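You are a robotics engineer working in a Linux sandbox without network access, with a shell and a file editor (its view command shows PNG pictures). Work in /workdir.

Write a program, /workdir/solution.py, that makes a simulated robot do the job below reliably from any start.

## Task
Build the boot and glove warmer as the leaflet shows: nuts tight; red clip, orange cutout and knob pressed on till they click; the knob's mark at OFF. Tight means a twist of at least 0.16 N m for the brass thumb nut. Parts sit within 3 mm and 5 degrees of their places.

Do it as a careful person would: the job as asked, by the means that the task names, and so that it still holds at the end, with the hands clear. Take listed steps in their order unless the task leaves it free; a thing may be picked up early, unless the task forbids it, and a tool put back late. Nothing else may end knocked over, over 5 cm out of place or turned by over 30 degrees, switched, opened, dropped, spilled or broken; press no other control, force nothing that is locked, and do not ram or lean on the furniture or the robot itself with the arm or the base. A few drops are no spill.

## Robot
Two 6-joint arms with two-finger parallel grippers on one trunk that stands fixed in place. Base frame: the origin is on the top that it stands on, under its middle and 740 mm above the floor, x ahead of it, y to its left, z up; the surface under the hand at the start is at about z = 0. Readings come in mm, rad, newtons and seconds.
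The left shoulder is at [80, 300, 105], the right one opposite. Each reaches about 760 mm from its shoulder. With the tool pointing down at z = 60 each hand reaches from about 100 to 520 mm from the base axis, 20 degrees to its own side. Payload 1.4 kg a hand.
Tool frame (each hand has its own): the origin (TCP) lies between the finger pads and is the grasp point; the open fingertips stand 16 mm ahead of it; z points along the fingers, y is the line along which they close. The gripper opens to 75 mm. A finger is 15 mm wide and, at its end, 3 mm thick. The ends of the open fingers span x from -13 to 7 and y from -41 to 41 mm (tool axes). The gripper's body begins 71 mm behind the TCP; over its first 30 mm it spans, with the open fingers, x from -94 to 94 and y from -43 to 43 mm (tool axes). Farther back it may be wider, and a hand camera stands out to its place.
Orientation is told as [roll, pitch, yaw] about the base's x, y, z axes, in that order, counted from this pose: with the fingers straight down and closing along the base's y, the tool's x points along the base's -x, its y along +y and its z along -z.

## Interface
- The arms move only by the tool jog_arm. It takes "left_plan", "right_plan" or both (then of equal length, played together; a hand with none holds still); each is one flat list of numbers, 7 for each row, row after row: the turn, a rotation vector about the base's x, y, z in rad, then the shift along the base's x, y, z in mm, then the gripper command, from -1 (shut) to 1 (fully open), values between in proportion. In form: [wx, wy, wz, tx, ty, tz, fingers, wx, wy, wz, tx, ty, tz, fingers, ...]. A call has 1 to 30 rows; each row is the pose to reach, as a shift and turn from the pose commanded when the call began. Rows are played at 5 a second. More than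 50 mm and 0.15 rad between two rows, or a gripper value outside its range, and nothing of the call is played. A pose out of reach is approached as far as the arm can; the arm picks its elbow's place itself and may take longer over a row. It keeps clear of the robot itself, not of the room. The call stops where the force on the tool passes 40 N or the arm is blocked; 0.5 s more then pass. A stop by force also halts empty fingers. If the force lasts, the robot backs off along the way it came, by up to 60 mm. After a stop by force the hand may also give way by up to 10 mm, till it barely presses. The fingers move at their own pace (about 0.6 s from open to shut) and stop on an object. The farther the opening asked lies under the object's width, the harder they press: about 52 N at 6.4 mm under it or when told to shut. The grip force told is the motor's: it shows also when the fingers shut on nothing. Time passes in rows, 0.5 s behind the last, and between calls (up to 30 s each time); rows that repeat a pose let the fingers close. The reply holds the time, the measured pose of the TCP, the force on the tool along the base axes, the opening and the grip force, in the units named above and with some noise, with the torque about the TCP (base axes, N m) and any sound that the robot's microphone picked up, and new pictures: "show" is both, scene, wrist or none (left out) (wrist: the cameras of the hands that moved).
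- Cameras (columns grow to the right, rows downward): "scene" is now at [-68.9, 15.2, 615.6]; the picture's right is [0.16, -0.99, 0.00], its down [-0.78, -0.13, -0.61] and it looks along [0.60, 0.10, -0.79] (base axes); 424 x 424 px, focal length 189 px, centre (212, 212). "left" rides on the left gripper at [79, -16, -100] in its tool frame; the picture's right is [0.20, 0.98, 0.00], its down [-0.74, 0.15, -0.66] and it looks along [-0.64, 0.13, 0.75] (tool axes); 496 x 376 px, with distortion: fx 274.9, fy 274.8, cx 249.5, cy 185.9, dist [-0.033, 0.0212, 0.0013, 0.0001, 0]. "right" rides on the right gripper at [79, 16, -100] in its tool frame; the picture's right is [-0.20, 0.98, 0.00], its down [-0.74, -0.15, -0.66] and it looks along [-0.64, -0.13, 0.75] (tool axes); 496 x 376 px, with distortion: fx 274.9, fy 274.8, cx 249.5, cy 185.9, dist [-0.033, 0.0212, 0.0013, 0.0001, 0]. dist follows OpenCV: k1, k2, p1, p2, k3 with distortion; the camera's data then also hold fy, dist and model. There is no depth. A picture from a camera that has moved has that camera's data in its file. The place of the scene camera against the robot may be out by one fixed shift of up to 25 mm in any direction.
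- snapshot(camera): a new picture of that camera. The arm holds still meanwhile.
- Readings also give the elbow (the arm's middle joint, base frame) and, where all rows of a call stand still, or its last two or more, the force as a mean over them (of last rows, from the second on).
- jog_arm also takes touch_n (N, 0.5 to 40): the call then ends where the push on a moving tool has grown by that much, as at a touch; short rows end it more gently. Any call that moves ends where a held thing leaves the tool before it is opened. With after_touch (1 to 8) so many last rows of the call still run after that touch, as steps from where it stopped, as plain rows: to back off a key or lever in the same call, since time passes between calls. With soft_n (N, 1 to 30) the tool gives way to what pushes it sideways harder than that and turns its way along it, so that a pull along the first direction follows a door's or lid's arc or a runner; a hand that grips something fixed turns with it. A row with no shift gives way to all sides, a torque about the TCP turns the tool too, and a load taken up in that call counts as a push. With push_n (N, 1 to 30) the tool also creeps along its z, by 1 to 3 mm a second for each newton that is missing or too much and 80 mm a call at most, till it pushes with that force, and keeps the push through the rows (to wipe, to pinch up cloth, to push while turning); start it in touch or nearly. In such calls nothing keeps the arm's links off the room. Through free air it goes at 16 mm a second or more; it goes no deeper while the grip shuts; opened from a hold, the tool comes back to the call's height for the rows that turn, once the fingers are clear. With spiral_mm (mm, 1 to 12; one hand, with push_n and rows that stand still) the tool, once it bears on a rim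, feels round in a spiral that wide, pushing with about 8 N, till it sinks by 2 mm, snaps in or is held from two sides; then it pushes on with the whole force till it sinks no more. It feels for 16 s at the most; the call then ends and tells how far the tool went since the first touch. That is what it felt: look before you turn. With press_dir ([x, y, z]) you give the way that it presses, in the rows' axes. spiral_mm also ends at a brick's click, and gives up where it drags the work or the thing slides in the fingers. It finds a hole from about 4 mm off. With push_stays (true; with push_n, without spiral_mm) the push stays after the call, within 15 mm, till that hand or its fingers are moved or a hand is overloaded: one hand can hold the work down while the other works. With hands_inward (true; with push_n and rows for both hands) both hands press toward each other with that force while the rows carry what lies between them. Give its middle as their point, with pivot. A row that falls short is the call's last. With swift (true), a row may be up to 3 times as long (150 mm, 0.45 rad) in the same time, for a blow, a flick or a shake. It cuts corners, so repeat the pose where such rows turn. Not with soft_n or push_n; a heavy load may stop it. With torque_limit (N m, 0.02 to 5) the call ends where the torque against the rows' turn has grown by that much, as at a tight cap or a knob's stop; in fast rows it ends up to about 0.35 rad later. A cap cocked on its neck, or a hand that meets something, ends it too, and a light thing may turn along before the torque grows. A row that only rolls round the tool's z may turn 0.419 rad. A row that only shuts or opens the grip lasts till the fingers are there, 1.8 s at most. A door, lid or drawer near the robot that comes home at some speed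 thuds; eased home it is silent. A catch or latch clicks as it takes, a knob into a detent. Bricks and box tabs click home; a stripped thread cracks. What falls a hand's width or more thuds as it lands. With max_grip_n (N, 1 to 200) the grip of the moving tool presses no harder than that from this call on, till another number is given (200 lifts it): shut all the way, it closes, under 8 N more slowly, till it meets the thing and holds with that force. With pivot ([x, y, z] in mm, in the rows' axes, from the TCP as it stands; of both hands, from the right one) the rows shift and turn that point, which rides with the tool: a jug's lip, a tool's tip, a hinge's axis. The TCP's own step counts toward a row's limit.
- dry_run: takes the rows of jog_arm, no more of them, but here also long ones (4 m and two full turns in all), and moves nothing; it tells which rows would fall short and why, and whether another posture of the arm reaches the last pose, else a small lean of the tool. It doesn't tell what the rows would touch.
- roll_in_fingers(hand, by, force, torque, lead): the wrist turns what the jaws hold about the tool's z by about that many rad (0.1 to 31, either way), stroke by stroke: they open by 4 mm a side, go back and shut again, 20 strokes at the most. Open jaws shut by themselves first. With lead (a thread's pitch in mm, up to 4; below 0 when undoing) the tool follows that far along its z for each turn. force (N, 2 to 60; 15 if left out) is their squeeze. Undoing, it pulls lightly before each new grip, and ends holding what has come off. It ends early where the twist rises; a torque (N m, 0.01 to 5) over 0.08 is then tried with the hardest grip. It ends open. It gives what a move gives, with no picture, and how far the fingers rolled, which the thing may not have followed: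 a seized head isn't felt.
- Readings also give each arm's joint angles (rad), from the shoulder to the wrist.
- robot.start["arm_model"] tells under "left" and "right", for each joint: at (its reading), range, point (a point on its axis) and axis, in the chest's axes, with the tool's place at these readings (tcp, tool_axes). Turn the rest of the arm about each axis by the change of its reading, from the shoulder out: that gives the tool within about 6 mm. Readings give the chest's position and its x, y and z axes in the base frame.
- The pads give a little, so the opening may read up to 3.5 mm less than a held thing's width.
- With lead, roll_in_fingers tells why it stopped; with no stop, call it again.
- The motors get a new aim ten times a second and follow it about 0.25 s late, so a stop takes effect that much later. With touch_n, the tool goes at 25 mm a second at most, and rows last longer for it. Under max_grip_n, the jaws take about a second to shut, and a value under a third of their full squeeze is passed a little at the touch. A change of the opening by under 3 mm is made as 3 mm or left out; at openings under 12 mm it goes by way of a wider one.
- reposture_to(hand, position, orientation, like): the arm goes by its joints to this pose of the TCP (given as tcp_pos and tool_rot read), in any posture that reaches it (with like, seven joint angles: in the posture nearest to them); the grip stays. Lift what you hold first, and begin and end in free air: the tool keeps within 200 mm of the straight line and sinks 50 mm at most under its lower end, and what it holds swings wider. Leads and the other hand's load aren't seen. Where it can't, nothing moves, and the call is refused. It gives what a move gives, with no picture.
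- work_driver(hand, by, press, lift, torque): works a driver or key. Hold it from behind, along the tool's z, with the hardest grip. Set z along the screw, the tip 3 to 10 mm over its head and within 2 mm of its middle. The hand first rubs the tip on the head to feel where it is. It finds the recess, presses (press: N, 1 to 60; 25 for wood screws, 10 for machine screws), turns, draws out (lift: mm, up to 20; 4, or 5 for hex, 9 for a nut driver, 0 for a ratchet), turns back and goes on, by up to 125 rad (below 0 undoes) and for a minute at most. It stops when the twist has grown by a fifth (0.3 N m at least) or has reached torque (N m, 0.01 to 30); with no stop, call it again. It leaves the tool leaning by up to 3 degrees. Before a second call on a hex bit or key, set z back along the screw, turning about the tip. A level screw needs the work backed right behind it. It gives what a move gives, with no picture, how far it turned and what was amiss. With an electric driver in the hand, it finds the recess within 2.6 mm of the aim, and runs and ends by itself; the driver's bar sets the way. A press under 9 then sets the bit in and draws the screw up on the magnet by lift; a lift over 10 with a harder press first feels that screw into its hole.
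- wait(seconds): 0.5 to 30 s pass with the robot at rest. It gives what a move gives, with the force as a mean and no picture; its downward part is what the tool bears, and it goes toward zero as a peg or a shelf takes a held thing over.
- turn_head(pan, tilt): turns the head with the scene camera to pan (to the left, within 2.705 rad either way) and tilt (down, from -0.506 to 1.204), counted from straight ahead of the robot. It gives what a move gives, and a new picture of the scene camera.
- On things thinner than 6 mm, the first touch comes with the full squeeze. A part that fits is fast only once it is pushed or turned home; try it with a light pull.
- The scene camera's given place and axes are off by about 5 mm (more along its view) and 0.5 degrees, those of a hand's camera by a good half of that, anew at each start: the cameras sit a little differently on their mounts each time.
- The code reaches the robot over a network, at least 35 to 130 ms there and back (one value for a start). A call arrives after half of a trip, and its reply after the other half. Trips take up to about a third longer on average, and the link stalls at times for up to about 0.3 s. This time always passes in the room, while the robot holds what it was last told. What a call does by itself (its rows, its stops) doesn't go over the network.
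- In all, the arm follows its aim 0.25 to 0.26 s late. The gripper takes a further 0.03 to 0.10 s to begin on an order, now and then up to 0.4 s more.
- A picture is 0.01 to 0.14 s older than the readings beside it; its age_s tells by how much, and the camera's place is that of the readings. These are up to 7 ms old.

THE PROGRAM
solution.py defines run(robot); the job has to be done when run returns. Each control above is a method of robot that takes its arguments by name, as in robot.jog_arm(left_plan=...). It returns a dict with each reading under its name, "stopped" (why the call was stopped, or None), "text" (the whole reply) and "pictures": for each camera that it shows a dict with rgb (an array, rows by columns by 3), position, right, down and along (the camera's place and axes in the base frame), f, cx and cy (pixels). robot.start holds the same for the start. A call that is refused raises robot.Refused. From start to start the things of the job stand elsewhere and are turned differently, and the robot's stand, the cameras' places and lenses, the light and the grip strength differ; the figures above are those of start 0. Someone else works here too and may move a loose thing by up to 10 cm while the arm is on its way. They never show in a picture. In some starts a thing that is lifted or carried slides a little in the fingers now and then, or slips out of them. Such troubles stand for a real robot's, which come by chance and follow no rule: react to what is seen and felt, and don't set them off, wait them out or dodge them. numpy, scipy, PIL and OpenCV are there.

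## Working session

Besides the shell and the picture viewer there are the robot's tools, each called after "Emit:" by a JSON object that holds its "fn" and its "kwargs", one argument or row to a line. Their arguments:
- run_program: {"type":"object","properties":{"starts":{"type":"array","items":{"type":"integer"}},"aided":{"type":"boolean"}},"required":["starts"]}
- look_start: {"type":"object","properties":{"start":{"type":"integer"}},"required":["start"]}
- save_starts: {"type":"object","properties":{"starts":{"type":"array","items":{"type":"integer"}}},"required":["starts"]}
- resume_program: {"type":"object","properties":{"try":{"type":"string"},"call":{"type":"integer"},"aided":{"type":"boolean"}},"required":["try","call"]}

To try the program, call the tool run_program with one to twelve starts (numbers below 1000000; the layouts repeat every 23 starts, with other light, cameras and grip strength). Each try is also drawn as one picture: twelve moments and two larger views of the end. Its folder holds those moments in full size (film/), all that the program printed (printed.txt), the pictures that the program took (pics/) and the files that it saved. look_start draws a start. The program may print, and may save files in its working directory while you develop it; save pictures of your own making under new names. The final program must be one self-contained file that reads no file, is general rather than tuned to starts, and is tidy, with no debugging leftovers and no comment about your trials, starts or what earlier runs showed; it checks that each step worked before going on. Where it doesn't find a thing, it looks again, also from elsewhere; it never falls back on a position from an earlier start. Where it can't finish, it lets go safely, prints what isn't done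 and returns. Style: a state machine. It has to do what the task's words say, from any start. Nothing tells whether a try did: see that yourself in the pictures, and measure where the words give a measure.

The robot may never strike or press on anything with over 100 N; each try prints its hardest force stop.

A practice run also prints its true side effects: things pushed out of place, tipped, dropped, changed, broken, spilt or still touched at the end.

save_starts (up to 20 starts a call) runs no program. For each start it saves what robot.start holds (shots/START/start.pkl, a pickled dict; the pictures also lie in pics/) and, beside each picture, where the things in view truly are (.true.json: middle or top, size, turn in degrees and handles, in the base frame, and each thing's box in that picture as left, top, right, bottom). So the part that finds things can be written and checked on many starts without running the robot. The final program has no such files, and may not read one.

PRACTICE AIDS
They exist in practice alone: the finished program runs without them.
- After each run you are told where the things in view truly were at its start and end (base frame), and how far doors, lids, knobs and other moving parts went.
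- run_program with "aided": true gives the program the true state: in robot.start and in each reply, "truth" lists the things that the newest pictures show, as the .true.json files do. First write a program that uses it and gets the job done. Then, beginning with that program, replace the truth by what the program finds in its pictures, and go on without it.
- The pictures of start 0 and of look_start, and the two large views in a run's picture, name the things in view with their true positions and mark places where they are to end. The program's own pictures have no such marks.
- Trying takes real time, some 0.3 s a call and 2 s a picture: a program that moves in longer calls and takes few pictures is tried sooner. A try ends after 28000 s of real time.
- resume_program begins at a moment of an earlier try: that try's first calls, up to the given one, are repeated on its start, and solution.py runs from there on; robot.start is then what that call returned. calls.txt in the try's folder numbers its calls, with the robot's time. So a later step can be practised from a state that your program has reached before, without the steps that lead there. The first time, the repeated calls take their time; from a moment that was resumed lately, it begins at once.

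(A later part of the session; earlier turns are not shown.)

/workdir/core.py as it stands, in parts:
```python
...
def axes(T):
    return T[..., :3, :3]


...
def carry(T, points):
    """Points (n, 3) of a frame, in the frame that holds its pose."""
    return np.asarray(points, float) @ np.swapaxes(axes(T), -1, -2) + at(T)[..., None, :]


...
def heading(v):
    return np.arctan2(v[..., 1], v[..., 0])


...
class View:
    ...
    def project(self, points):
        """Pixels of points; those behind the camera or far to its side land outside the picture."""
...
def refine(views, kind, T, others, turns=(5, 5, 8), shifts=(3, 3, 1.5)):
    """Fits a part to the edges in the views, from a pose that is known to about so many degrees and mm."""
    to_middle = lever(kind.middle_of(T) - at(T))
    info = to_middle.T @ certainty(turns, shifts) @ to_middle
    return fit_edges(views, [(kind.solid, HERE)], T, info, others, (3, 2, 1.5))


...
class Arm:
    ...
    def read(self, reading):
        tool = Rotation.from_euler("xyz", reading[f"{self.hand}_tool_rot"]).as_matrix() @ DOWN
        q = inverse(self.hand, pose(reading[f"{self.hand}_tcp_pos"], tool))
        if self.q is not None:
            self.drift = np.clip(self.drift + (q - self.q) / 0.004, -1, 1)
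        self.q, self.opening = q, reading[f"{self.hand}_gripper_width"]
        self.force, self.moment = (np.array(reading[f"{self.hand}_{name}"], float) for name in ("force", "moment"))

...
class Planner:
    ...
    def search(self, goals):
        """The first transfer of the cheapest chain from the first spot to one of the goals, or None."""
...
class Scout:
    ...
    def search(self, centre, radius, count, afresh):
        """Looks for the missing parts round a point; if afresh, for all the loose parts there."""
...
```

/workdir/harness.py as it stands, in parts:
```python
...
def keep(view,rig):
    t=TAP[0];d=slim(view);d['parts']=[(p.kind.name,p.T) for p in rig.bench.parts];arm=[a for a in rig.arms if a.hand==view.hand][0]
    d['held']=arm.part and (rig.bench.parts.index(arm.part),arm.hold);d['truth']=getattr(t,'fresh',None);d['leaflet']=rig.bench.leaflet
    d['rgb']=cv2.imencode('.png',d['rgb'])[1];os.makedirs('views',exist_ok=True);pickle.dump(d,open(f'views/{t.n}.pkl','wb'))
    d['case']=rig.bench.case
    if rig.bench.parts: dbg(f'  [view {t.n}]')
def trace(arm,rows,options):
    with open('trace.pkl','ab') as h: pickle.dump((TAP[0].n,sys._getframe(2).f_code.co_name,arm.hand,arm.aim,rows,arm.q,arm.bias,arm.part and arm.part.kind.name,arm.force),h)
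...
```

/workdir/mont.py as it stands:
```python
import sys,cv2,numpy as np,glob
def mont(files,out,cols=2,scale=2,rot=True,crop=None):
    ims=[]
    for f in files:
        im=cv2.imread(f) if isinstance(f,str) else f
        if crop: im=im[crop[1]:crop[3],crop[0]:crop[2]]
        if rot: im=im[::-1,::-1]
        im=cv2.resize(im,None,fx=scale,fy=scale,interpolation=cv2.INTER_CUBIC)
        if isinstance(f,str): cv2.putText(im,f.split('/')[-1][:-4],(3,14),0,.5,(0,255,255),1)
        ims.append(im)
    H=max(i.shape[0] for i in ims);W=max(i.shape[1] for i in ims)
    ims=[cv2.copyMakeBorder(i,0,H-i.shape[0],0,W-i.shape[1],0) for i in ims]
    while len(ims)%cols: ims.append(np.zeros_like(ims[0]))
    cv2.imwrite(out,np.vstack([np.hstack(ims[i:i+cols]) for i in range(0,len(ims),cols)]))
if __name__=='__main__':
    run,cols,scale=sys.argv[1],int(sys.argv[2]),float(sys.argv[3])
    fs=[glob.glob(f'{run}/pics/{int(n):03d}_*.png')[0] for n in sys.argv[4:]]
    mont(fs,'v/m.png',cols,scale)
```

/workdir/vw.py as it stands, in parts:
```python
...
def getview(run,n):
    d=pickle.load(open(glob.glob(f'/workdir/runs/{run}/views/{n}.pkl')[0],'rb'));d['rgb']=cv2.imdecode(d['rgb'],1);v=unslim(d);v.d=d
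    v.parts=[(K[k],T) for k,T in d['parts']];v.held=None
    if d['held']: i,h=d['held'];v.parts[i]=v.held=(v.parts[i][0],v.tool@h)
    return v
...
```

View /workdir/v/m.png

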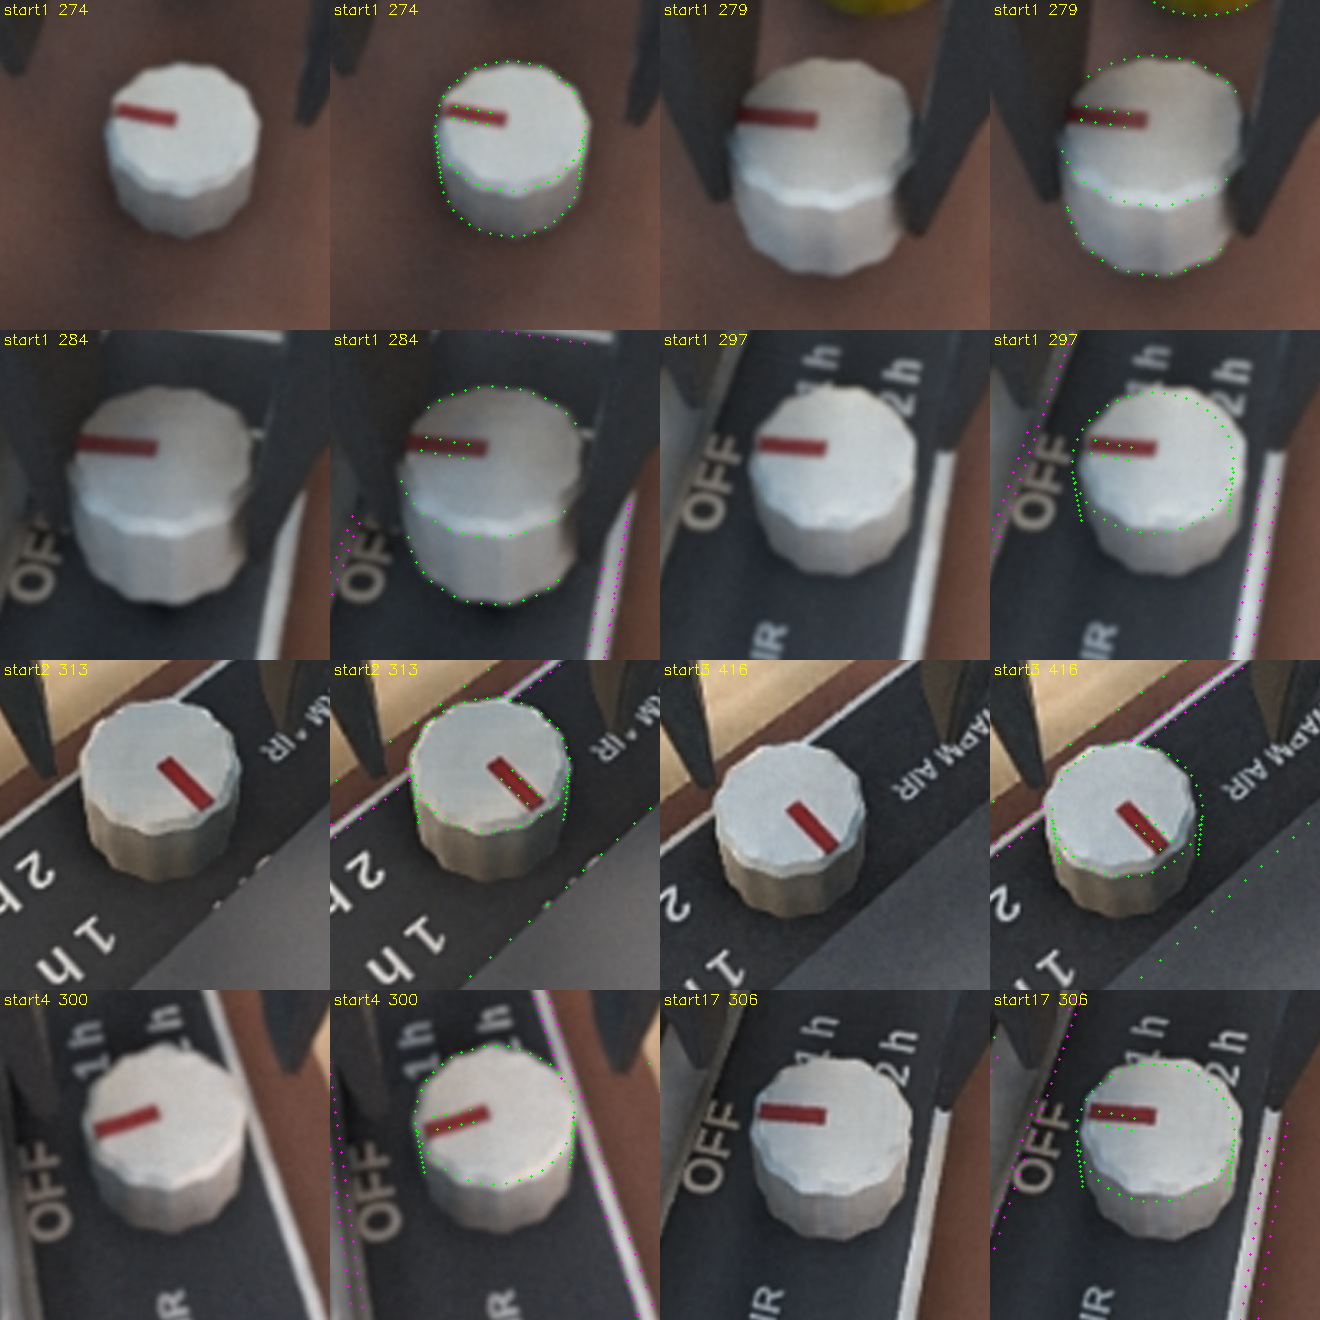

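```bash
cd /workdir && cat > k2.py <<'EOF'
from vw import *
import re
def slant(view,T):
    along,across=np.arange(2.5,10.6,.5),np.arange(-4,4.01,.25)
    flat=np.stack(np.meshgrid(along,across,[19],indexing='ij'),-1).reshape(-1,3)
    px=view.project(carry(T,flat)).reshape(len(along),-1,2).astype(np.float32)
    rgb=cv2.remap(view.rgb.astype(np.float32),px,None,cv2.INTER_CUBIC)
    tint=1-rgb[...,1]/(rgb[...,0]+1)
    dark=rgb[...,1]
    out=[]
    for m in (tint,-dark):
        lo,hi=np.percentile(m,[25,95])
        w=np.clip((m-lo)/(hi-lo)-.3,0,None)
        mid=w@across/np.maximum(w.sum(1),1e-6)
        p=np.polyfit(along,mid,1);out+=[np.degrees(np.arctan(p[0])),p[1],np.std(mid-np.polyval(p,along))]
    return np.array(out)
for s,truth in ((1,-83),(2,-93),(3,-91),(4,-84),(5,-83),(17,-84)):
    run=f'015_start{s}';txt=open(f'runs/{run}/log.txt').read()
    a=re.search(r'\d+ knob (left|right)',txt).start();b=txt.index('Fitted the knob')
    print(s,truth+90)
    ns=re.findall(r'\[view (\d+)\]',txt[a:b])
    for n in ns:
        v=getview(run,n);T=[T for k,T in v.parts if k is KNOB][0]
        T=refine([v],KNOB,T,(),(0.3,0.3,1),1.0).T
        r=slant(v,T);print('  ',n,bool(v.held),round(np.degrees(heading(axes(T)@X)),1),'->',round(np.degrees(heading(axes(T)@X))+r[0],1),round(np.degrees(heading(axes(T)@X))+r[3],1),r, round(np.degrees(heading(axes(v.d['case'])@X)),1))
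EOF
python3 k2.py
```

```text
1 7Traceback (most recent call last):
  File "/workdir/k2.py", line 25, in <module>
    r=slant(v,T);print('  ',n,bool(v.held),round(np.degrees(heading(axes(T)@X)),1),'->',round(np.degrees(heading(axes(T)@X))+r[0],1),round(np.degrees(heading(axes(T)@X))+r[3],1),r, round(np.degrees(heading(axes(v.d['case'])@X)),1))
                                                                                                                                                                                                                   ~~~^^^^^^^^
KeyError: 'case'
```

```bash
cd /workdir && sed -i "s/v.d\['case'\]/v.d.get('case',HERE)/" k2.py && python3 k2.py; python3 - <<'EOF'
import re
s=open('/workdir/harness.py').read()
s=s.replace("""    d['rgb']=cv2.imencode('.png',d['rgb'])[1];os.makedirs('views',exist_ok=True);pickle.dump(d,open(f'views/{t.n}.pkl','wb'))
    d['case']=rig.bench.case
""","""    d['case']=rig.bench.case
    d['rgb']=cv2.imencode('.png',d['rgb'])[1];os.makedirs('views',exist_ok=True);pickle.dump(d,open(f'views/{t.n}.pkl','wb'))
""")
open('/workdir/harness.py','w').write(s)
EOF
```

```text
1 7
   274 False -0.1 -> -0.1 0.2 [-0.07 -0.43  0.04  0.24 -0.42  0.03] 0.0
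   279 True -5.3 -> 0.7 -0.8 [ 6.   -1.1   0.02  4.5  -0.97  0.06] 0.0
   281 True -0.3 -> 5.8 4.2 [ 6.09 -1.28  0.03  4.51 -1.14  0.06] 0.0
   284 True -0.2 -> 5.9 5.7 [ 6.07 -1.21  0.02  5.93 -1.22  0.02] 0.0
   297 False 0.1 -> 7.1 6.8 [ 7.03 -0.93  0.03  6.66 -0.86  0.02] 0.0
2 -3
   291 False -2.1 -> 0.1 0.1 [2.15 0.42 0.03 2.16 0.41 0.04] 0.0
   296 True 2.6 -> 0.1 0.1 [-2.55  0.73  0.02 -2.54  0.77  0.03] 0.0
   298 True 0.1 -> -3.6 -3.5 [-3.77  0.81  0.02 -3.58  0.8   0.03] 0.0
   301 True 0.2 -> -3.5 -3.2 [-3.65  0.78  0.02 -3.4   0.77  0.02] 0.0
   313 False -0.0 -> -3.1 -3.0 [-3.1   0.52  0.01 -2.98  0.49  0.01] 0.0
3 -1
   393 False 0.3 -> 0.0 0.0 [-0.32  0.36  0.01 -0.33  0.36  0.02] 0.0
   399 True 1.8 -> 0.8 1.0 [-0.99  0.53  0.02 -0.81  0.5   0.02] 0.0
   401 True 0.9 -> -1.8 -1.4 [-2.74  0.72  0.02 -2.31  0.68  0.03] 0.0
   404 True 0.5 -> -2.6 -2.2 [-3.18  0.81  0.02 -2.77  0.78  0.02] 0.0
   416 False 0.5 -> -1.2 -1.1 [-1.69  0.31  0.02 -1.59  0.28  0.02] 0.0
4 6
   279 False 10.5 -> 13.4 13.6 [ 2.87 -0.55  0.03  3.09 -0.58  0.02] 0.0
   284 True 6.6 -> 13.1 13.1 [ 6.56 -1.02  0.02  6.48 -1.03  0.02] 0.0
   286 True 0.8 -> 6.5 6.0 [ 5.71 -1.14  0.02  5.22 -1.12  0.03] 0.0
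   289 True -0.4 -> 5.2 4.8 [ 5.69 -1.08  0.02  5.29 -1.07  0.04] 0.0
   300 False 0.0 -> 6.9 6.5 [ 6.84 -0.83  0.04  6.49 -0.8   0.05] 0.0
5 7
   269 False 97.7 -> 97.8 98.2 [ 0.1  -0.84  0.03  0.55 -0.88  0.05] 0.0
   271 False 90.3 -> 97.6 97.3 [ 7.27 -1.11  0.03  6.93 -1.05  0.03] 0.0
   277 True 90.6 -> 95.3 95.7 [ 4.72 -0.74  0.05  5.13 -0.84  0.06] 0.0
   279 True -0.3 -> 4.0 4.4 [ 4.35 -0.91  0.04  4.72 -1.03  0.05] 0.0
   282 True -0.4 -> 4.3 4.3 [ 4.67 -1.05  0.02  4.74 -1.13  0.04] 0.0
   284 True 0.3 -> 5.3 5.6 [ 5.02 -1.08  0.04  5.27 -1.22  0.05] 0.0
   297 False 0.6 -> 7.3 6.6 [ 6.71 -0.94  0.04  6.03 -0.86  0.04] 0.0
17 6
   284 False -0.0 -> -0.8 -0.7 [-0.73 -0.51  0.02 -0.69 -0.48  0.02] 0.0
   290 True -4.8 -> -0.2 -0.8 [ 4.58 -1.05  0.04  4.04 -1.    0.04] 0.0
   292 True -0.0 -> 5.5 4.6 [ 5.57 -1.1   0.03  4.6  -1.05  0.07] 0.0
   295 True -0.4 -> 5.1 3.9 [ 5.45 -1.15  0.04  4.3  -1.09  0.05] 0.0
   306 False 0.1 -> 7.2 7.4 [ 7.07 -0.98  0.04  7.27 -0.99  0.04] 0.0
```

```bash
cd /workdir && grep -n "Fitted the heater" runs/015_start0/log.txt; awk '/Fitted the heater/{f=1} f' runs/015_start0/log.txt | head -110 | cut -c1-170
```

```text
113:Fitted the heater.
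Fitted the heater.
  337 == choose call 170
  337 red clip right c5.1 w16 t15>15 [145. -83.   6.]>[ 1. 62. 50.] hold[ 1. -0. 22.]
  342   [view 173]
  342   near ['464/0.75/0.91', '464/0.75/0.91', '463/0.75/0.91', '457/0.74/0.89', '394/0.57/0.94', '346/0.59/0.79'] [ 0.1 -0.6  0.  -0.  -1.6 -0.2]
  345   trim [ 0.  -0.  -0.2  0.7 -0.6 -0.2]
  345   trim [ 0.  -0.  -0.2  0.7 -0.6 -0.2]
  346   closed 14.7 16 [-0.   0.1  0.   0.1  0.2  0.5]
  347   [view 178]
  347   hold 0.63 26 [-0.1 -1.8 -0.  -1.3  0.4  0. ] slid 0.86 26 [-0.   9.1 -0.  -0.1  0.1 -1.1]
  347 == choose call 178
  347 red clip right c5.1 w16 t15>24 [144. -84.  36.]>[ 1. 62. 50.] hold[ 1.  0. 21.]
  347 == deliver call 178
  351   [view 180]
  351   case 0.67 725 [-0. -0.  0.  0. -0. -0.] sight 0.68 747
  351   hold 0.85 26 [-0.1  0.4 -0.  -0.3  0.3  0.5] slid 0.85 26 [-0.1  0.4 -0.  -0.3  0.3  0.5]
  355   [view 183]
  355   case 0.66 706 [-0. -0. -0.  0. -0. -0.] sight 0.66 721
  355   hold 0.8 26 [-0.   0.3 -0.  -0.4  0.2  0.4] slid 0.8 26 [-0.   0.3 -0.  -0.4  0.2  0.4]
  355   hover [ 0.3 -0.2  0.1  1.   1.  12.1] [0. 0. 0.]
  359   seek [-0.2  0.3  0.1 -0.2 -0.5  2.4] [1.4 2.5 2.3]
  361   lower [ 0.2  0.1 -0.1  0.1 -0.7  1.7] [-2.2 -3.7  0.8]
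  362   push 4 [ 0.1  0.2  0.2 -0.1 -0.3  1.1] [1.9 5.1 6.4] []
  364   push 8 [-0.   0.3  0.1 -0.5 -0.6 -0.3] [0.  2.3 8.3] []
  366   push 12 [-0.2  0.4  0.2 -1.5 -0.5 -1.2] [-2.3 -2.6  9.6] []
  368   push 16 [-0.2  0.5  0.2 -1.4 -0.6 -1.6] [ 1.6  3.2 17. ] []
  370   push 20 [-0.6  0.8  0.3 -1.7 -1.2 -2.2] [ 0.8  2.5 19. ] []
  372   push 24 [-0.9  1.   0.4 -3.3 -2.6 -4.5] [ 1.3  1.8 23.2] []
  373   push 24 [-0.9  1.   0.3 -3.1 -3.  -4.5] [ 0.7  0.2 21.7] []
  375   push 28 [-1.   1.1  0.2 -3.5 -3.4 -5.6] [ 1.2  1.3 27.3] []
  377   eased [ 0.4 -0.1  0.1  0.4 -0.6  2.7] [1.7 2.1 0.7]
Setback: the red clip didn't click
  379 == choose call 195
  379 red clip right c5.1 w16 t24>24 [ 2. 63. 62.]>[ 1. 62. 50.] hold[ 1.  0. 21.]
  379 == deliver call 195
  380   [view 197]
  380   case 0.66 751 [-0.1 -0.  -0.   0.1 -0.1 -0.1] sight 0.66 775
  380   hold 0.84 27 [-0.   0.8 -0.1 -0.2  0.5  0.5] slid 0.83 28 [-0.1  0.2 -0.  -0.4  0.4  0.7]
  385   [view 200]
  385   case 0.66 698 [-0.  0.  0.  0. -0. -0.] sight 0.66 717
  385   hold 0.72 27 [-0.   1.1 -0.1 -0.1  0.5  0.2] slid 0.72 27 [-0.   1.1 -0.1 -0.1  0.5  0.2]
  385   hover [-0.1  0.3 -0.1  1.  -1.5 11.4] [0. 0. 0.]
  388   seek [-0.1  0.3 -0.   0.1 -0.8  3.2] [1.5 3.3 1.9]
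  390   lower [-0.1  0.2  0.2  0.3 -1.1  1.3] [-3.6 -3.4  1.5]
  392   lower [-0.1  0.2  0.2  0.6 -0.9  1.7] [2.6 6.4 5.2]
  394   push 4 [-0.4  0.4  0.2  0.4 -0.7  1.3] [1.1 4.3 5.4] []
  396   push 8 [-0.2  0.3 -0.  -0.4 -0.7 -0.2] [1.6 3.2 8.9] []
  397   push 12 [-0.3  0.5  0.  -0.8 -0.8 -1.2] [ 0.5  1.2 11.3] []
  399   push 16 [-0.3  0.6  0.2 -1.3 -1.5 -2.2] [ 0.2 -0.5 14.9] []
  401   push 20 [-0.6  0.8  0.1 -1.5 -1.7 -2.9] [ 2.2  2.8 19.7] []
  403   push 24 [-0.9  1.   0.3 -3.4 -2.7 -4.6] [ 1.1  1.1 22.3] []
  405   push 24 [-0.7  0.9  0.3 -3.3 -2.8 -4.8] [ 0.2  2.1 23. ] []
  406   push 28 [-1.3  1.3  0.7 -3.5 -3.8 -7.6] [-1.3  0.  24.8] []
  408   push 28 [-0.8  1.   0.5 -3.5 -3.3 -5.6] [ 2.2  2.8 26.9] []
  410   eased [ 0.3  0.1  0.4  0.  -0.3  2.1] [1.  2.1 1.9]
Setback: the red clip didn't click
  412 == choose call 214
  412 red clip right c4.4 w16 t25>25 [ 2. 60. 61.]>[-220.  -60.    0.] hold[ 1.  1. 21.]
  412 == deliver call 214
  417   [view 216]
  417   hold 0.84 27 [-0.1  1.3 -0.  -0.3  0.5  0.8] slid 0.84 27 [-0.1  1.3 -0.  -0.4  0.5  0.8]
  419   down [ 0.1  0.   0.  -0.3  2.1 -2.5]
  422   [view 221]
  422   near ['353/0.72/0.71', '373/0.74/0.74', '344/0.74/0.68', '320/0.78/0.60', '276/0.52/0.79', '266/0.55/0.64'] [ 0.7 -0.3  0.  -2.  -1.2 -0.2]
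  422 == choose call 221
  422 red clip left c4.7 w16 t1>0 [-221.  -64.   -0.]>[ 1. 62. 50.] hold[-2. -0. 22.]
  434   [view 225]
  434   near ['-0/0.06/-0.30', '-0/0.07/-0.36', '-0/0.06/-0.32', '-0/0.13/-0.63', '-0/0.02/-0.47', '-0/0.10/-0.29'] [-0.  -0.  -0.  -2.9  0.  -0. ]
Setback: the red clip isn't where it was
  434 == choose call 225
  442   [view 229]
  446   [view 231]
  450   [view 233]
  462   [view 238]
  467   [view 240]
  471   [view 242]
  471 found 6 views [('red clip', array([-193.,   -3.,    6.]))]
  471 == choose call 242
  471 red clip left c4.2 w16 t7>8 [-193.   -3.   -0.]>[ 1. 62. 50.] hold[-0. -0. 22.]
  486   [view 247]
  486   near ['460/0.86/0.80', '470/0.87/0.81', '471/0.87/0.81', '500/0.93/0.83', '395/0.67/0.81', '358/0.71/0.72'] [-0.8 -0.5 -0.  -0.7 -0.4 -0.1]
  489   trim [ 0.2 -0.  -0.1 -0.5 -0.8 -0.6]
  489   trim [ 0.2 -0.  -0.1 -0.5 -0.8 -0.6]
  490   closed 15.0 16 [ 0.1  0.   0.1  0.2  1.4 -1.1]
  492   [view 251]
  492   hold 0.61 28 [-0.1 -1.3 -0.  -0.7  0.5  0.3] slid 0.86 27 [-0.1 10.2 -0.   1.1  0.2 -1. ]
  492 == choose call 251
  492 red clip left c4.4 w16 t8>18 [-194.   -0.   30.]>[ 1. 62. 50.] hold[-1.  0. 20.]
  492 == deliver call 251
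  496   [view 253]
  496   case 0.59 351 [ 0.   0.3  0.2 -0.1 -0.2  0.3] sight 0.58 355
  496   hold 0.89 27 [-0.1 -0.2  0.  -0.4  0.1  0.4] slid 0.89 27 [-0.1 -0.2  0.  -0.4  0.1  0.4]
  502   [view 256]
  502   case 0.63 292 [ 0.1  0.1  0.1  0.1  0.  -0.1] sight 0.62 292
  502   hold 0.84 27 [-0.1  0.  -0.  -0.1  0.3 -0.4] slid 0.84 27 [-0.1  0.4  0.   0.   0.3 -0.5]
  502   hover [-0.1  1.1 -0.1 -2.8 -0.8  8.9] [0. 0. 0.]
  505   seek [-0.5  0.1 -0.1 -1.3 -0.1  8. ] [-2.4  1.8  2.4]
  505   [view 258]
  505   case 0.65 283 [ 0.1 -0.2 -0.1  0.   0.1 -0.2] sight 0.65 289
  505   hold 0.79 25 [-0.2 -0.8 -0.  -2.6  0.9  0.5] slid 0.88 25 [-0.2 -0.3 -0.  -0.8  0.6 -2. ]
  505   touching [0.2 0.5 0.2 1.2 2.5 6.4]
  508   hover [0.1 0.1 0.1 0.4 0.6 8.4] [0. 0. 0.]
  512   seek [ 0.4  0.7  0.3 -1.5  1.9  2. ] [ 1.2 -0.6  0.4]
  513   lower [ 0.4  0.5  0.2 -1.1  1.7  0.6] [-0.4 -0.3  3.7]
  515   lower [ 0.3  0.5  0.3 -1.2  1.8  0.5] [ 2.3 -1.3  3.9]
  517   push 4 [ 0.3  0.6  0.2 -1.5  1.8 -0. ] [0.  0.1 4.4] []
  519   push 8 [ 0.3  0.6  0.1 -1.7  1.8 -1.3] [ 1.3 -0.9  9.2] []
  520   push 12 [ 0.5  0.7  0.3 -1.8  1.7 -1.8] [ 2.7 -3.1 12.5] []
  522   push 16 [ 0.1  0.9  0.1 -2.5  1.2 -2.7] [ 1.4 -1.3 14.7] []
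  524   push 20 [ 0.2  1.   0.1 -2.8  1.1 -3.3] [ 1.8 -1.4 20. ] []
```

```bash
cd /workdir && grep -n -B12 -A2 "STOP" runs/015_start14/log.txt | cut -c1-420 | head -40; tail -3 runs/015_start14/calls.txt | cut -c1-300
```

```text
33-  265 orange cutout right c8.9 w16 t37>53 [-179. -220.    8.]>[-130. -180.    6.] hold[19. -0. 29.]
34-  277   [view 111]
35-  277   near ['858/0.77/0.83', '858/0.77/0.83', '850/0.76/0.83', '488/0.56/0.68', '810/0.73/0.81', '340/0.53/0.78'] [ 0.   0.   0.2  0.  -0.2 -0.4]
36-  280   trim [ 0.3  0.1 -0.2 -0.2  0.7  0.6]
37-  280   trim [ 0.3  0.1 -0.2 -0.2  0.7  0.6]
38-  281   closed 14.4 16 [-0.   0.   0.2  0.1  0.3  0.6]
39-  283   [view 116]
40-  283   hold 0.8 80 [ 0.3 -0.6 -0.4  0.1 -0.   0.4] slid 0.81 80 [ 0.3 -1.5 -0.5 -0.3 -0.1  1. ]
41-  283 == deliver call 116
42-  291   [view 118]
43-  291   hold 0.82 80 [ 0.1 -0.1 -0.3  0.2  0.1  0.2] slid 0.82 80 [ 0.2 -0.8 -0.3 -0.1  0.   0.8]
44-  293   down [-0.7  0.3 -0.1 -0.2 -2.8 -2.6]
45:  296 STOP ["right hand out of reach, approached as far as the arm can: row 4 (row 4: the arm would meet the robot's body; short by 4.0 mm and 0.0 rad)", "right joints allow a turn about the tool's z of: [2.269, -2.094]"] [ 1.1 -0.7  2.8  0.2  0.2  0.1] [ 1.1 -0.7  2.8  0.1  0.2  0.1]
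46-Setback: the right arm was stopped: out of reach
47-Setback: it found no way there; nothing moved
120 293.6 s jog_arm
121 294.6 s jog_arm
122 296.1 s jog_arm
```

```bash
cd /workdir && python3 vw.py 015_start0 173 178 180 183 200 221 247 251 h=28 size=330 cols=4 raw=1 ; grep -h -A8 "red clip [lr]" runs/015_start{1,2,3,4,5,17}/log.txt | grep "hold " | cut -c1-150
```

```text
  357   hold 0.71 26 [ 0.3 -0.9 -0.  -0.5 -0.5  0.1] slid 0.83 26 [ 0.1  9.7  0.  -0.4 -0.2  0.6]
  362   hold 0.8 26 [ 0.   1.2 -0.  -0.3 -0.   0.6] slid 0.8 26 [ 0.   1.2 -0.  -0.3 -0.   0.6]
  367   hold 0.84 26 [-0.   0.9  0.  -0.4  0.1  0.6] slid 0.84 26 [-0.   0.9 -0.  -0.4  0.1  0.6]
  400   hold 0.65 28 [-0.2 -1.9  0.  -0.9  0.5  0.2] slid 0.84 28 [-0.2  7.8  0.   0.5  0.5 -1.9]
  404   hold 0.83 30 [ 0.  -0.1 -0.  -0.2  0.1  0.3] slid 0.83 30 [ 0.  -0.1 -0.  -0.2  0.1  0.3]
  409   hold 0.83 30 [-0.   1.1 -0.   0.1  0.1 -0.1] slid 0.83 30 [ 0.   1.1 -0.   0.1  0.1 -0.1]
  463   hold 0.45 25 [ 0.  -1.5  0.  -0.5 -0.2 -0.1] slid 0.83 26 [ 0.1  7.1  0.  -0.4 -0.6 -0.8]
  467   hold 0.74 26 [ 0.  -0.9 -0.  -0.  -0.  -0.1] slid 0.75 26 [ 0.  -1.3 -0.  -0.1 -0.1 -0. ]
  472   hold 0.87 25 [ 0.  -0.9  0.  -0.2 -0.2  0.3] slid 0.87 25 [ 0.  -0.9  0.  -0.2 -0.2  0.3]
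  358   hold 0.63 29 [-0.5 -1.2  0.  -1.8  1.  -0.4] slid 0.85 26 [-0.1 -3.9  0.  -4.7  0.1  2.6]
  362   hold 0.9 26 [ 0.   0.7  0.  -1.1 -0.3  1.8] slid 0.88 27 [ 0.  14.4 -0.1  1.8  0.4 -0.9]
  366   hold 0.83 27 [-0.2  1.5  0.  -0.5  0.1  1.2] slid 0.8 28 [-0.2  0.3  0.  -0.9  0.1  1.5]
  321   hold 0.64 29 [ 0.  -2.8 -0.  -0.2  0.1  0.6] slid 0.89 29 [-0.2 -9.2  0.  -2.7  0.5  2.8]
  325   hold 0.88 27 [-0.   1.6  0.   0.1  0.1  0.2] slid 0.83 29 [ 0.1 16.2  0.   2.6 -0.2 -1.7]
  330   hold 0.85 27 [ 0.1  1.9 -0.   0.1  0.1  0.3] slid 0.82 28 [ 0.1 16.5  0.   2.5 -0.3 -1.5]
  314   hold 0.95 17 [ 0.  -1.   0.   0.3 -0.2  0.2] slid 0.68 13 [  0.  -37.7  -0.   -5.3  -0.2   0.3]
```

View /workdir/v/m.png

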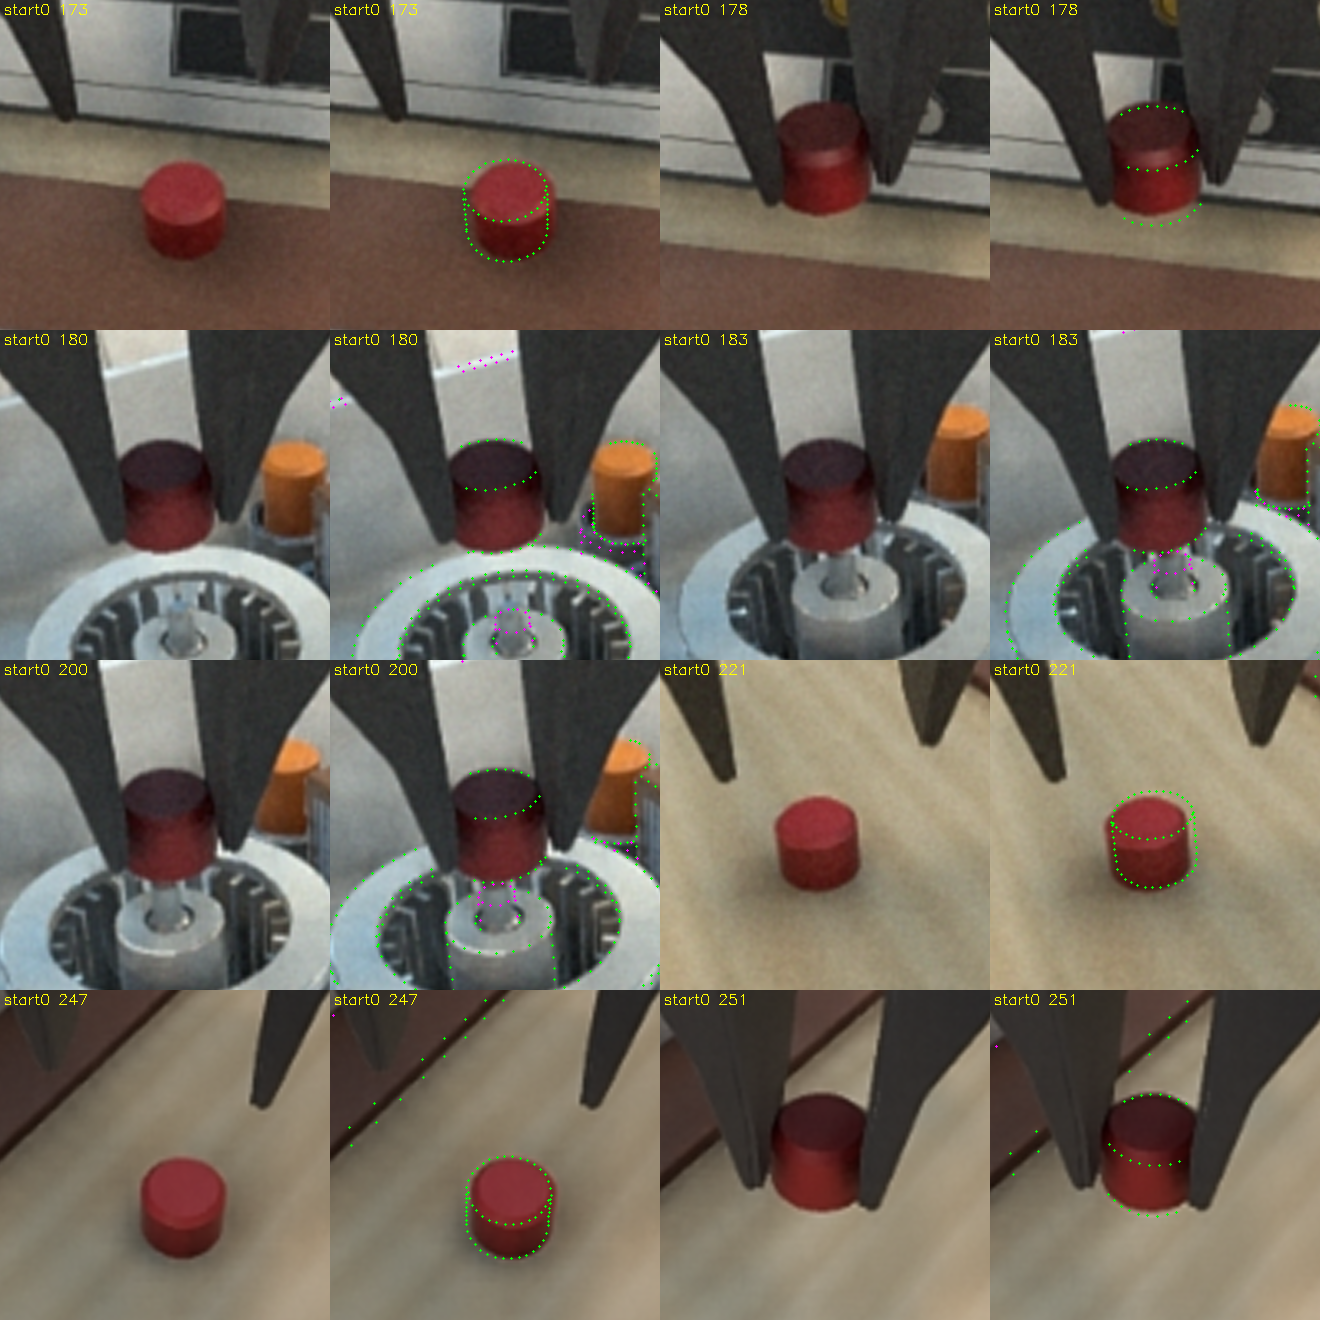

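```bash
cd /workdir && cat src/b_solid.py; cat fitgeo.py | head -60
```

```text
# ---------------------------------------------------------------- solid models

class Box:
    """A box along the axes of its solid, with rounded edges."""

    def __init__(self, xs, ys, zs, colour="any", fillet=0.0, drawn=True, solid=True):
        self.lo, self.hi = np.sort(np.array([xs, ys, zs], float)).T
        self.colour, self.fillet, self.drawn, self.solid = colour, fillet, drawn, solid

    def distance(self, points):
        d = np.abs(points - (self.lo + self.hi) / 2) - (self.hi - self.lo) / 2
        return norm(np.maximum(d, 0)) + np.minimum(d.max(-1), 0)

    def entry(self, start, ray, inset=0.0):
        """How far along its ray each start enters the box; infinite where it misses."""
        inset = np.minimum(inset, (self.hi - self.lo) / 2)
        a, b = (self.lo + inset - start) / ray, (self.hi - inset - start) / ray
        near = np.maximum(np.minimum(a, b).max(-1), 0)
        return np.where(near < np.maximum(a, b).min(-1), near, np.inf)

    def rims(self, spacing):
        """Points on the edges, with the normals of the two faces that meet there."""
        size = self.hi - self.lo
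        for k in np.flatnonzero(size > 4):
            count = max(1, int((size[k] - 3) / spacing))
            along = self.lo[k] + 1.5 + (size[k] - 3) * (np.arange(count) + 0.5) / count
            i, j = (k + 1) % 3, (k + 2) % 3
            for u, v in itertools.product((-1, 1), repeat=2):
                points = np.tile(np.where(u * np.eye(3)[i] + v * np.eye(3)[j] > 0, self.hi, self.lo), (count, 1))
                points[:, k] = along
                yield points, u * np.eye(3)[i], v * np.eye(3)[j], self.fillet

    def flanks(self, eye, spacing):
        return ()

    def skin(self, spacing):
        """Points spread over the faces, their normals and the area of each."""
        size = self.hi - self.lo
        for k, side in itertools.product(range(3), (0, 1)):
            counts = np.where(np.arange(3) == k, 1, np.ceil(size / spacing)).astype(int)
            shares = (np.indices(counts).reshape(3, -1).T + 0.5) / counts
            shares[:, k] = side
            yield self.lo + shares * size, (2 * side - 1) * np.eye(3)[k], size.prod() / size[k] / len(shares)


class Tube:
    """An upright cylinder, hollow if it has a bore. Its top may be rounded more than its foot."""

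    def __init__(self, radius, zs, colour="any", bore=0.0, xy=(0, 0), fillet=0.0, dome=None, drawn=True, solid=True):
        self.radius, self.bore, self.xy = radius, bore, np.array(xy, float)
        self.lo, self.hi = np.r_[self.xy - radius, zs[0]], np.r_[self.xy + radius, zs[1]]
        self.colour, self.fillet, self.drawn, self.solid = colour, fillet, drawn, solid
        self.dome = fillet if dome is None else dome

    def distance(self, points):
        r = norm(points[..., :2] - self.xy)
        across = np.maximum(r - self.radius, self.bore - r if self.bore else -np.inf)
        along = np.maximum(self.lo[2] - points[..., 2], points[..., 2] - self.hi[2])
        return np.hypot(np.maximum(across, 0), np.maximum(along, 0)) + np.minimum(np.maximum(across, along), 0)

    def entry(self, start, ray, inset=0.0):
        offset, flat = start[..., :2] - self.xy, ray[..., :2]
        square = (flat ** 2).sum(-1)
        nearest = -(offset * flat).sum(-1) / square

        def chord(radius):
            half = np.sqrt(np.maximum(nearest ** 2 - ((offset ** 2).sum(-1) - radius ** 2) / square, 0))
            return nearest - half, nearest + half

        top = self.hi[2] - inset - (0.75 * self.dome if self.dome > 3 else 0)
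        a, b = (self.lo[2] + inset - start[..., 2]) / ray[..., 2], (top - start[..., 2]) / ray[..., 2]
        first, last = chord(self.radius - inset)
        near, far = np.maximum(np.maximum(np.minimum(a, b), first), 0), np.minimum(np.maximum(a, b), last)
        if self.bore:
            first, last = chord(self.bore + inset)
            near = np.where((near >= first) & (near < last), last, near)
        return np.where(near < far, near, np.inf)

    def rims(self, spacing):
        for radius, outward in ((self.radius, 1), (self.bore, -1)):
            if radius:
                count = 4 * max(3, int(np.pi / 2 * radius / spacing))
                radial = about(Z, (np.arange(count) + 0.5) * 2 * np.pi / count) @ X
                for z, up in ((self.lo[2], -Z), (self.hi[2], Z)):
                    fillet = 0 if outward < 0 else self.dome if up[2] > 0 else self.fillet
                    yield np.r_[self.xy, z] + radius * radial, outward * radial, up, fillet

    def flanks(self, eye, spacing):
        """Points and normals on the two straight outlines, as seen from the eye."""
        toward = eye[:2] - self.xy
        low, high = self.lo[2] + self.fillet, self.hi[2] - self.dome
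        count = max(1, round((high - low) / spacing))
        for side in (-1, 1):
            normal = about(Z, heading(toward) + side * np.arccos(min(1, self.radius / norm(toward)))) @ X
            heights = low + (high - low) * (np.arange(count) + 0.5) / count
            yield np.r_[self.xy, 0] + self.radius * normal + np.outer(heights, Z), np.tile(normal, (count, 1))

    def skin(self, spacing):
        """Points spread over the outside, their normals and the area of each."""
        def spread(low, high):
            marks = np.linspace(low, high, int(np.ceil((high - low) / spacing)) + 1)
            return list(zip((marks[1:] + marks[:-1]) / 2, np.diff(marks)))

        dome = self.dome if self.dome > 3 else 0
        low, high = self.lo[2], self.hi[2]
        profile = [(self.radius, z, 1, 0, width) for z, width in spread(low, high - dome)]
        profile += [(r, low, 0, -1, width) for r, width in spread(self.bore, self.radius)]
        profile += [(r, high, 0, 1, width) for r, width in spread(self.bore, self.radius - dome)]
        for arc, width in spread(0, dome * np.pi / 2):
            out, up = np.cos(arc / dome), np.sin(arc / dome)
            profile.append((self.radius - dome * (1 - out), high - dome * (1 - up), out, up, width))
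        for r, z, out, up, width in profile:
            arcs, lengths = np.transpose(spread(0, 2 * np.pi * r))
            radial = about(Z, arcs / r) @ X
            yield np.r_[self.xy, z] + r * radial, out * radial + up * Z, width * lengths[0]


class Solid:
    """A rigid union of boxes and tubes. A piece that isn't solid is a marking or a hole on another."""

    def __init__(self, *pieces, spacing=2.5):
        self.pieces, self.spacing = pieces, spacing
        self.bulk = [piece for piece in pieces if piece.solid]
        self.lo = np.min([piece.lo for piece in pieces], 0)
        self.hi = np.max([piece.hi for piece in pieces], 0)
        self.corners = np.array(list(itertools.product(*zip(self.lo, self.hi))))

    def distance(self, points):
        return np.min([piece.distance(points) for piece in self.bulk], 0)

    def hides(self, points, eye, slack=0.1):
        """Which points the solid hides from the eye (both in its own frame)."""
        ray = eye - points + 1e-7
        return np.any([piece.entry(points, ray, slack + 0.45 * piece.fillet) < 1 for piece in self.bulk], 0)

    @cached_property
    def balls(self):
        """Rows of centre and radius along the solid's outside, to keep it clear of things."""
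        spacing = np.clip(norm(self.hi - self.lo) / 10, 6, 16)
        points = [points for piece in self.bulk for found in (piece.rims(spacing), piece.skin(1.5 * spacing))
                  for points, *_ in found]
        points = np.vstack(points)
        return np.c_[points, np.zeros(len(points))]

    @cached_property
    def dots(self):
        """Points spread over the outside, with their normals, their colours and the area that each stands for."""
        size = self.hi - self.lo
        spacing = min(np.sqrt(size @ np.roll(size, 1) / 90), 15)
        found = []
        for piece in self.bulk:
            own = np.vstack([np.c_[points, np.broadcast_to(normals, points.shape), np.full(len(points), area)]
                             for points, normals, area in piece.skin(spacing)])
            for other in self.bulk:
                own = own[(other.distance(own[:, :3] + 0.3 * own[:, 3:6]) > 0) | (other is piece)]
            found.append(own)
        found = np.vstack(found)
        colours = np.zeros(len(found), int)
        for piece in self.pieces:
            colours[piece.distance(found[:, :3]) < 0.01] = COLOURS.index(piece.colour)
        return found[:, :3], found[:, 3:6], colours, found[:, 6]

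    @cached_property
    def rims(self):
        rows = []
        for piece in self.pieces:
            for points, n1, n2, fillet in piece.rims(self.spacing) if piece.drawn else ():
                n1, n2 = np.broadcast_to(n1, points.shape), np.broadcast_to(n2, points.shape)
                around = points + 0.5 * np.array([n1 - n2, n2 - n1, n1 + n2])
                filled = np.zeros(around.shape[:2], bool)
                for other in self.bulk if piece.solid else ():
                    if other.colour == piece.colour:
                        filled |= other.distance(around) < 0
                flush = filled.sum(0) % 2 == 1
                rows.append(np.c_[points, n1, n2, np.full(len(points), fillet)][~flush])
        return np.vstack(rows)

    def edges(self, eye):
        """Points, tangents and outward normals of the edges that show from the eye."""
        points, n1, n2, fillet = np.split(self.rims, [3, 6, 9], 1)
        core = points - fillet * (n1 + n2)
        sight = unit(eye - core)
        a, b = (n1 * sight).sum(1, keepdims=True), (n2 * sight).sum(1, keepdims=True)
        outline = a * b < 0
        normals = unit(np.where(outline, np.abs(b) * n1 + np.abs(a) * n2, n1 + n2))
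        tangents = np.where(outline & (fillet > 3), np.cross(normals, sight), np.cross(n1, n2))
        keep = (outline | (a > 0) & (fillet < 3))[:, 0]
        found = [((core + fillet * normals)[keep], tangents[keep], normals[keep])]
        for piece in self.bulk:
            for points, normals in piece.flanks(eye, self.spacing) if piece.drawn else ():
                found.append((points, np.tile(Z, (len(points), 1)), normals))
        points, tangents, normals = (np.vstack(column) for column in zip(*found))
        seen = ~self.hides(points + 0.05 * normals, eye)
        return points[seen], tangents[seen], normals[seen]


class Hull:
    """The convex hull of some points. It only hides things and gets in their way."""
    colour, fillet, drawn, solid = "any", 0.0, False, True

    def __init__(self, points):
        self.points = np.array(points, float)
        self.lo, self.hi = self.points.min(0), self.points.max(0)
        self.planes = np.unique(ConvexHull(self.points).equations.round(6), axis=0)

    def distance(self, points):
        return (points @ self.planes[:, :3].T + self.planes[:, 3]).max(-1)

    def entry(self, start, ray, inset=0.0):
        rate = ray @ self.planes[:, :3].T
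        crossing = -(start @ self.planes[:, :3].T + self.planes[:, 3] + inset) / rate
        near = np.maximum(np.where(rate < 0, crossing, 0).max(-1), 0)
        return np.where(near < np.where(rate > 0, crossing, np.inf).min(-1), near, np.inf)


class Balls:
    """Balls that get in the way of things."""
    solid = True

    def __init__(self, centres, radii):
        self.centres, self.radii = centres, radii
        self.lo, self.hi = (centres - radii[:, None]).min(0), (centres + radii[:, None]).max(0)

    def distance(self, points):
        return (norm(points[..., None, :] - self.centres) - self.radii).min(-1)
from ortho import *
from geo import *
def samples(v,M,prims,nom,pose=None,occ=()):
    R,p=pose if pose is not None else (np.eye(3),np.zeros(3))
    eye=(v['p']-p)@R;out=[]
    for i,((k,a),(_,n0)) in enumerate(zip(prims,nom)):
        P,T=prim_edges(k,a,eye,n0,2.5 if np.ptp(n0)<200 else 6)
        J=np.stack([(prim_edges(k,a+np.eye(len(a))[j]*.01,eye,n0,2.5 if np.ptp(n0)<200 else 6)[0]-P)*100 for j in range(len(a))],-1)
        if k!='b': J=np.pad(J,((0,0),(0,0),(0,6-J.shape[2])))
        out.append((P,T,J,np.full(len(P),i)))
    P,T,J,I=[np.concatenate(x) for x in zip(*out)]
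    u=unit(np.cross(T,[.001,.002,1]));u=np.where((np.abs(T[:,2])>.99)[:,None],[1.,0,0],u);w=np.cross(T,u)
    cnt=sum(inside(prims,P+.6*(a*u+b*w)).astype(int) for a in(-1,1) for b in(-1,1))
    boxy=np.array([prims[i][0]=='b' for i in I])
    ok=~blocked(list(prims)+list(occ),P,eye)&((cnt%2==1)|~boxy)
    W=P@R.T+p;uv,z=proj(v,W);ok&=(z>30)&(uv[:,0]>4)&(uv[:,0]<491)&(uv[:,1]>4)&(uv[:,1]<371)
    m=M[(v['h'],round(v['w']/10))];ok[ok]&=m[uv[ok,1].astype(int),uv[ok,0].astype(int)]==0
    W,T,J,I,uv=W[ok],T[ok]@R.T,R@J[ok],I[ok],uv[ok]
    if not ok.any(): return None
    A=np.stack([(proj(v,W+np.eye(3)[k]*.01)[0]-uv)*100 for k in range(3)],-1)
    t=unit(np.einsum('nij,nj->ni',A,T));n=np.c_[-t[:,1],t[:,0]]
    return W,uv,n,np.einsum('ni,nij->nj',n,A),J,I
def fit(V,M,prims,pose,sched,free_cam=False,free=True,occ=(),show=True):
    nom=[(k,a.copy()) for k,a in prims];prims=[(k,a.copy()) for k,a in prims]
    for v in V:
        if 'G' not in v: v['G']=gradients(v['rgb'])
    for R,mode in sched:
        n=len(prims)*6 if mode=='p' else 7;H=np.zeros((n,n));g=np.zeros(n);rs=[]
        for v in V:
            s=samples(v,M,prims,nom,pose,occ)
            if s is None: continue
            W,uv,nn,A,J,I=s;d,st=search(v['G'],uv,nn,R);w=np.minimum(st/8,1)**2/(1+(d/(R*.3))**2);rs.append(d[w>.1])
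            if mode=='p':
                Jf=np.zeros((len(d),len(prims),6));Jf[np.arange(len(d)),I]=np.einsum('ni,nij->nj',A,J);Jf=Jf.reshape(len(d),-1)
            else:
                c=W-pose[1];Jf=np.c_[np.cross(c,A)*.01,A,(A*c).sum(1)*.01]
            if mode=='c':
                x=np.linalg.solve(Jf[:,:6].T@(Jf[:,:6]*w[:,None])+np.eye(6)*.3,Jf[:,:6].T@(w*d));Rg=rv(-x[:3]*.01)
                v['R']=Rg@v['R'];v['p']=Rg@(v['p']-pose[1])+pose[1]-x[3:];continue
            H+=Jf.T@(Jf*w[:,None]);g+=Jf.T@(w*d)
        if mode=='p':
            x=np.linalg.solve(H+np.eye(n)*3,g).reshape(-1,6);sd=np.diag(np.linalg.inv(H+np.eye(n)*.1)).reshape(-1,6)**.5
            prims=[(k,a+x[i,:len(a)]) for i,(k,a) in enumerate(prims)]
        elif mode=='g':
            x=np.linalg.solve(H,g);Rg=rv(-x[:3]*.01)
            for v in V: v['R']=Rg@v['R'];v['p']=Rg@(v['p']-pose[1])*(1-x[6]*.01)+pose[1]-x[3:6]
        elif mode=='o':
            k=[2,3,4];x=np.zeros(7);x[k]=np.linalg.solve(H[np.ix_(k,k)]+np.eye(3)*5,g[k]);pose=(rv(x[:3]*.01)@pose[0],pose[1]+x[3:6])
        if show: print(mode,R,np.median(np.abs(np.concatenate(rs))).round(3),x if mode in'go' else '')
    if any(m=='p' for _,m in sched):
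        for i,(k,a) in enumerate(prims): print(k,' '.join(f'{x:7.2f}'+('?' if s>.25 else ' ') for x,s in zip(a,sd[i])))
    return prims,pose
def overlay(v,M,prims,pose,sc=2,occ=()):
    im=cv2.resize(v['rgb'][:,:,::-1],None,fx=sc,fy=sc,interpolation=cv2.INTER_CUBIC);s=samples(v,M,prims,prims,pose,occ)
    if s is not None:
        for u in s[1]: cv2.circle(im,tuple(int(x) for x in ((u+.5)*sc-.5)*16),12,(0,0,255),-1,cv2.LINE_AA,4)
    return im
def B(*a): return ('b',np.array([a[0],a[2],a[4],a[1],a[3],a[5]],float))
def T(x,y,z0,z1,ro,ri=0): return ('t',np.array([x,y,z0,z1,ro,ri],float))
def S(x,y,z,r): return ('s',np.array([x,y,z,r],float))
```

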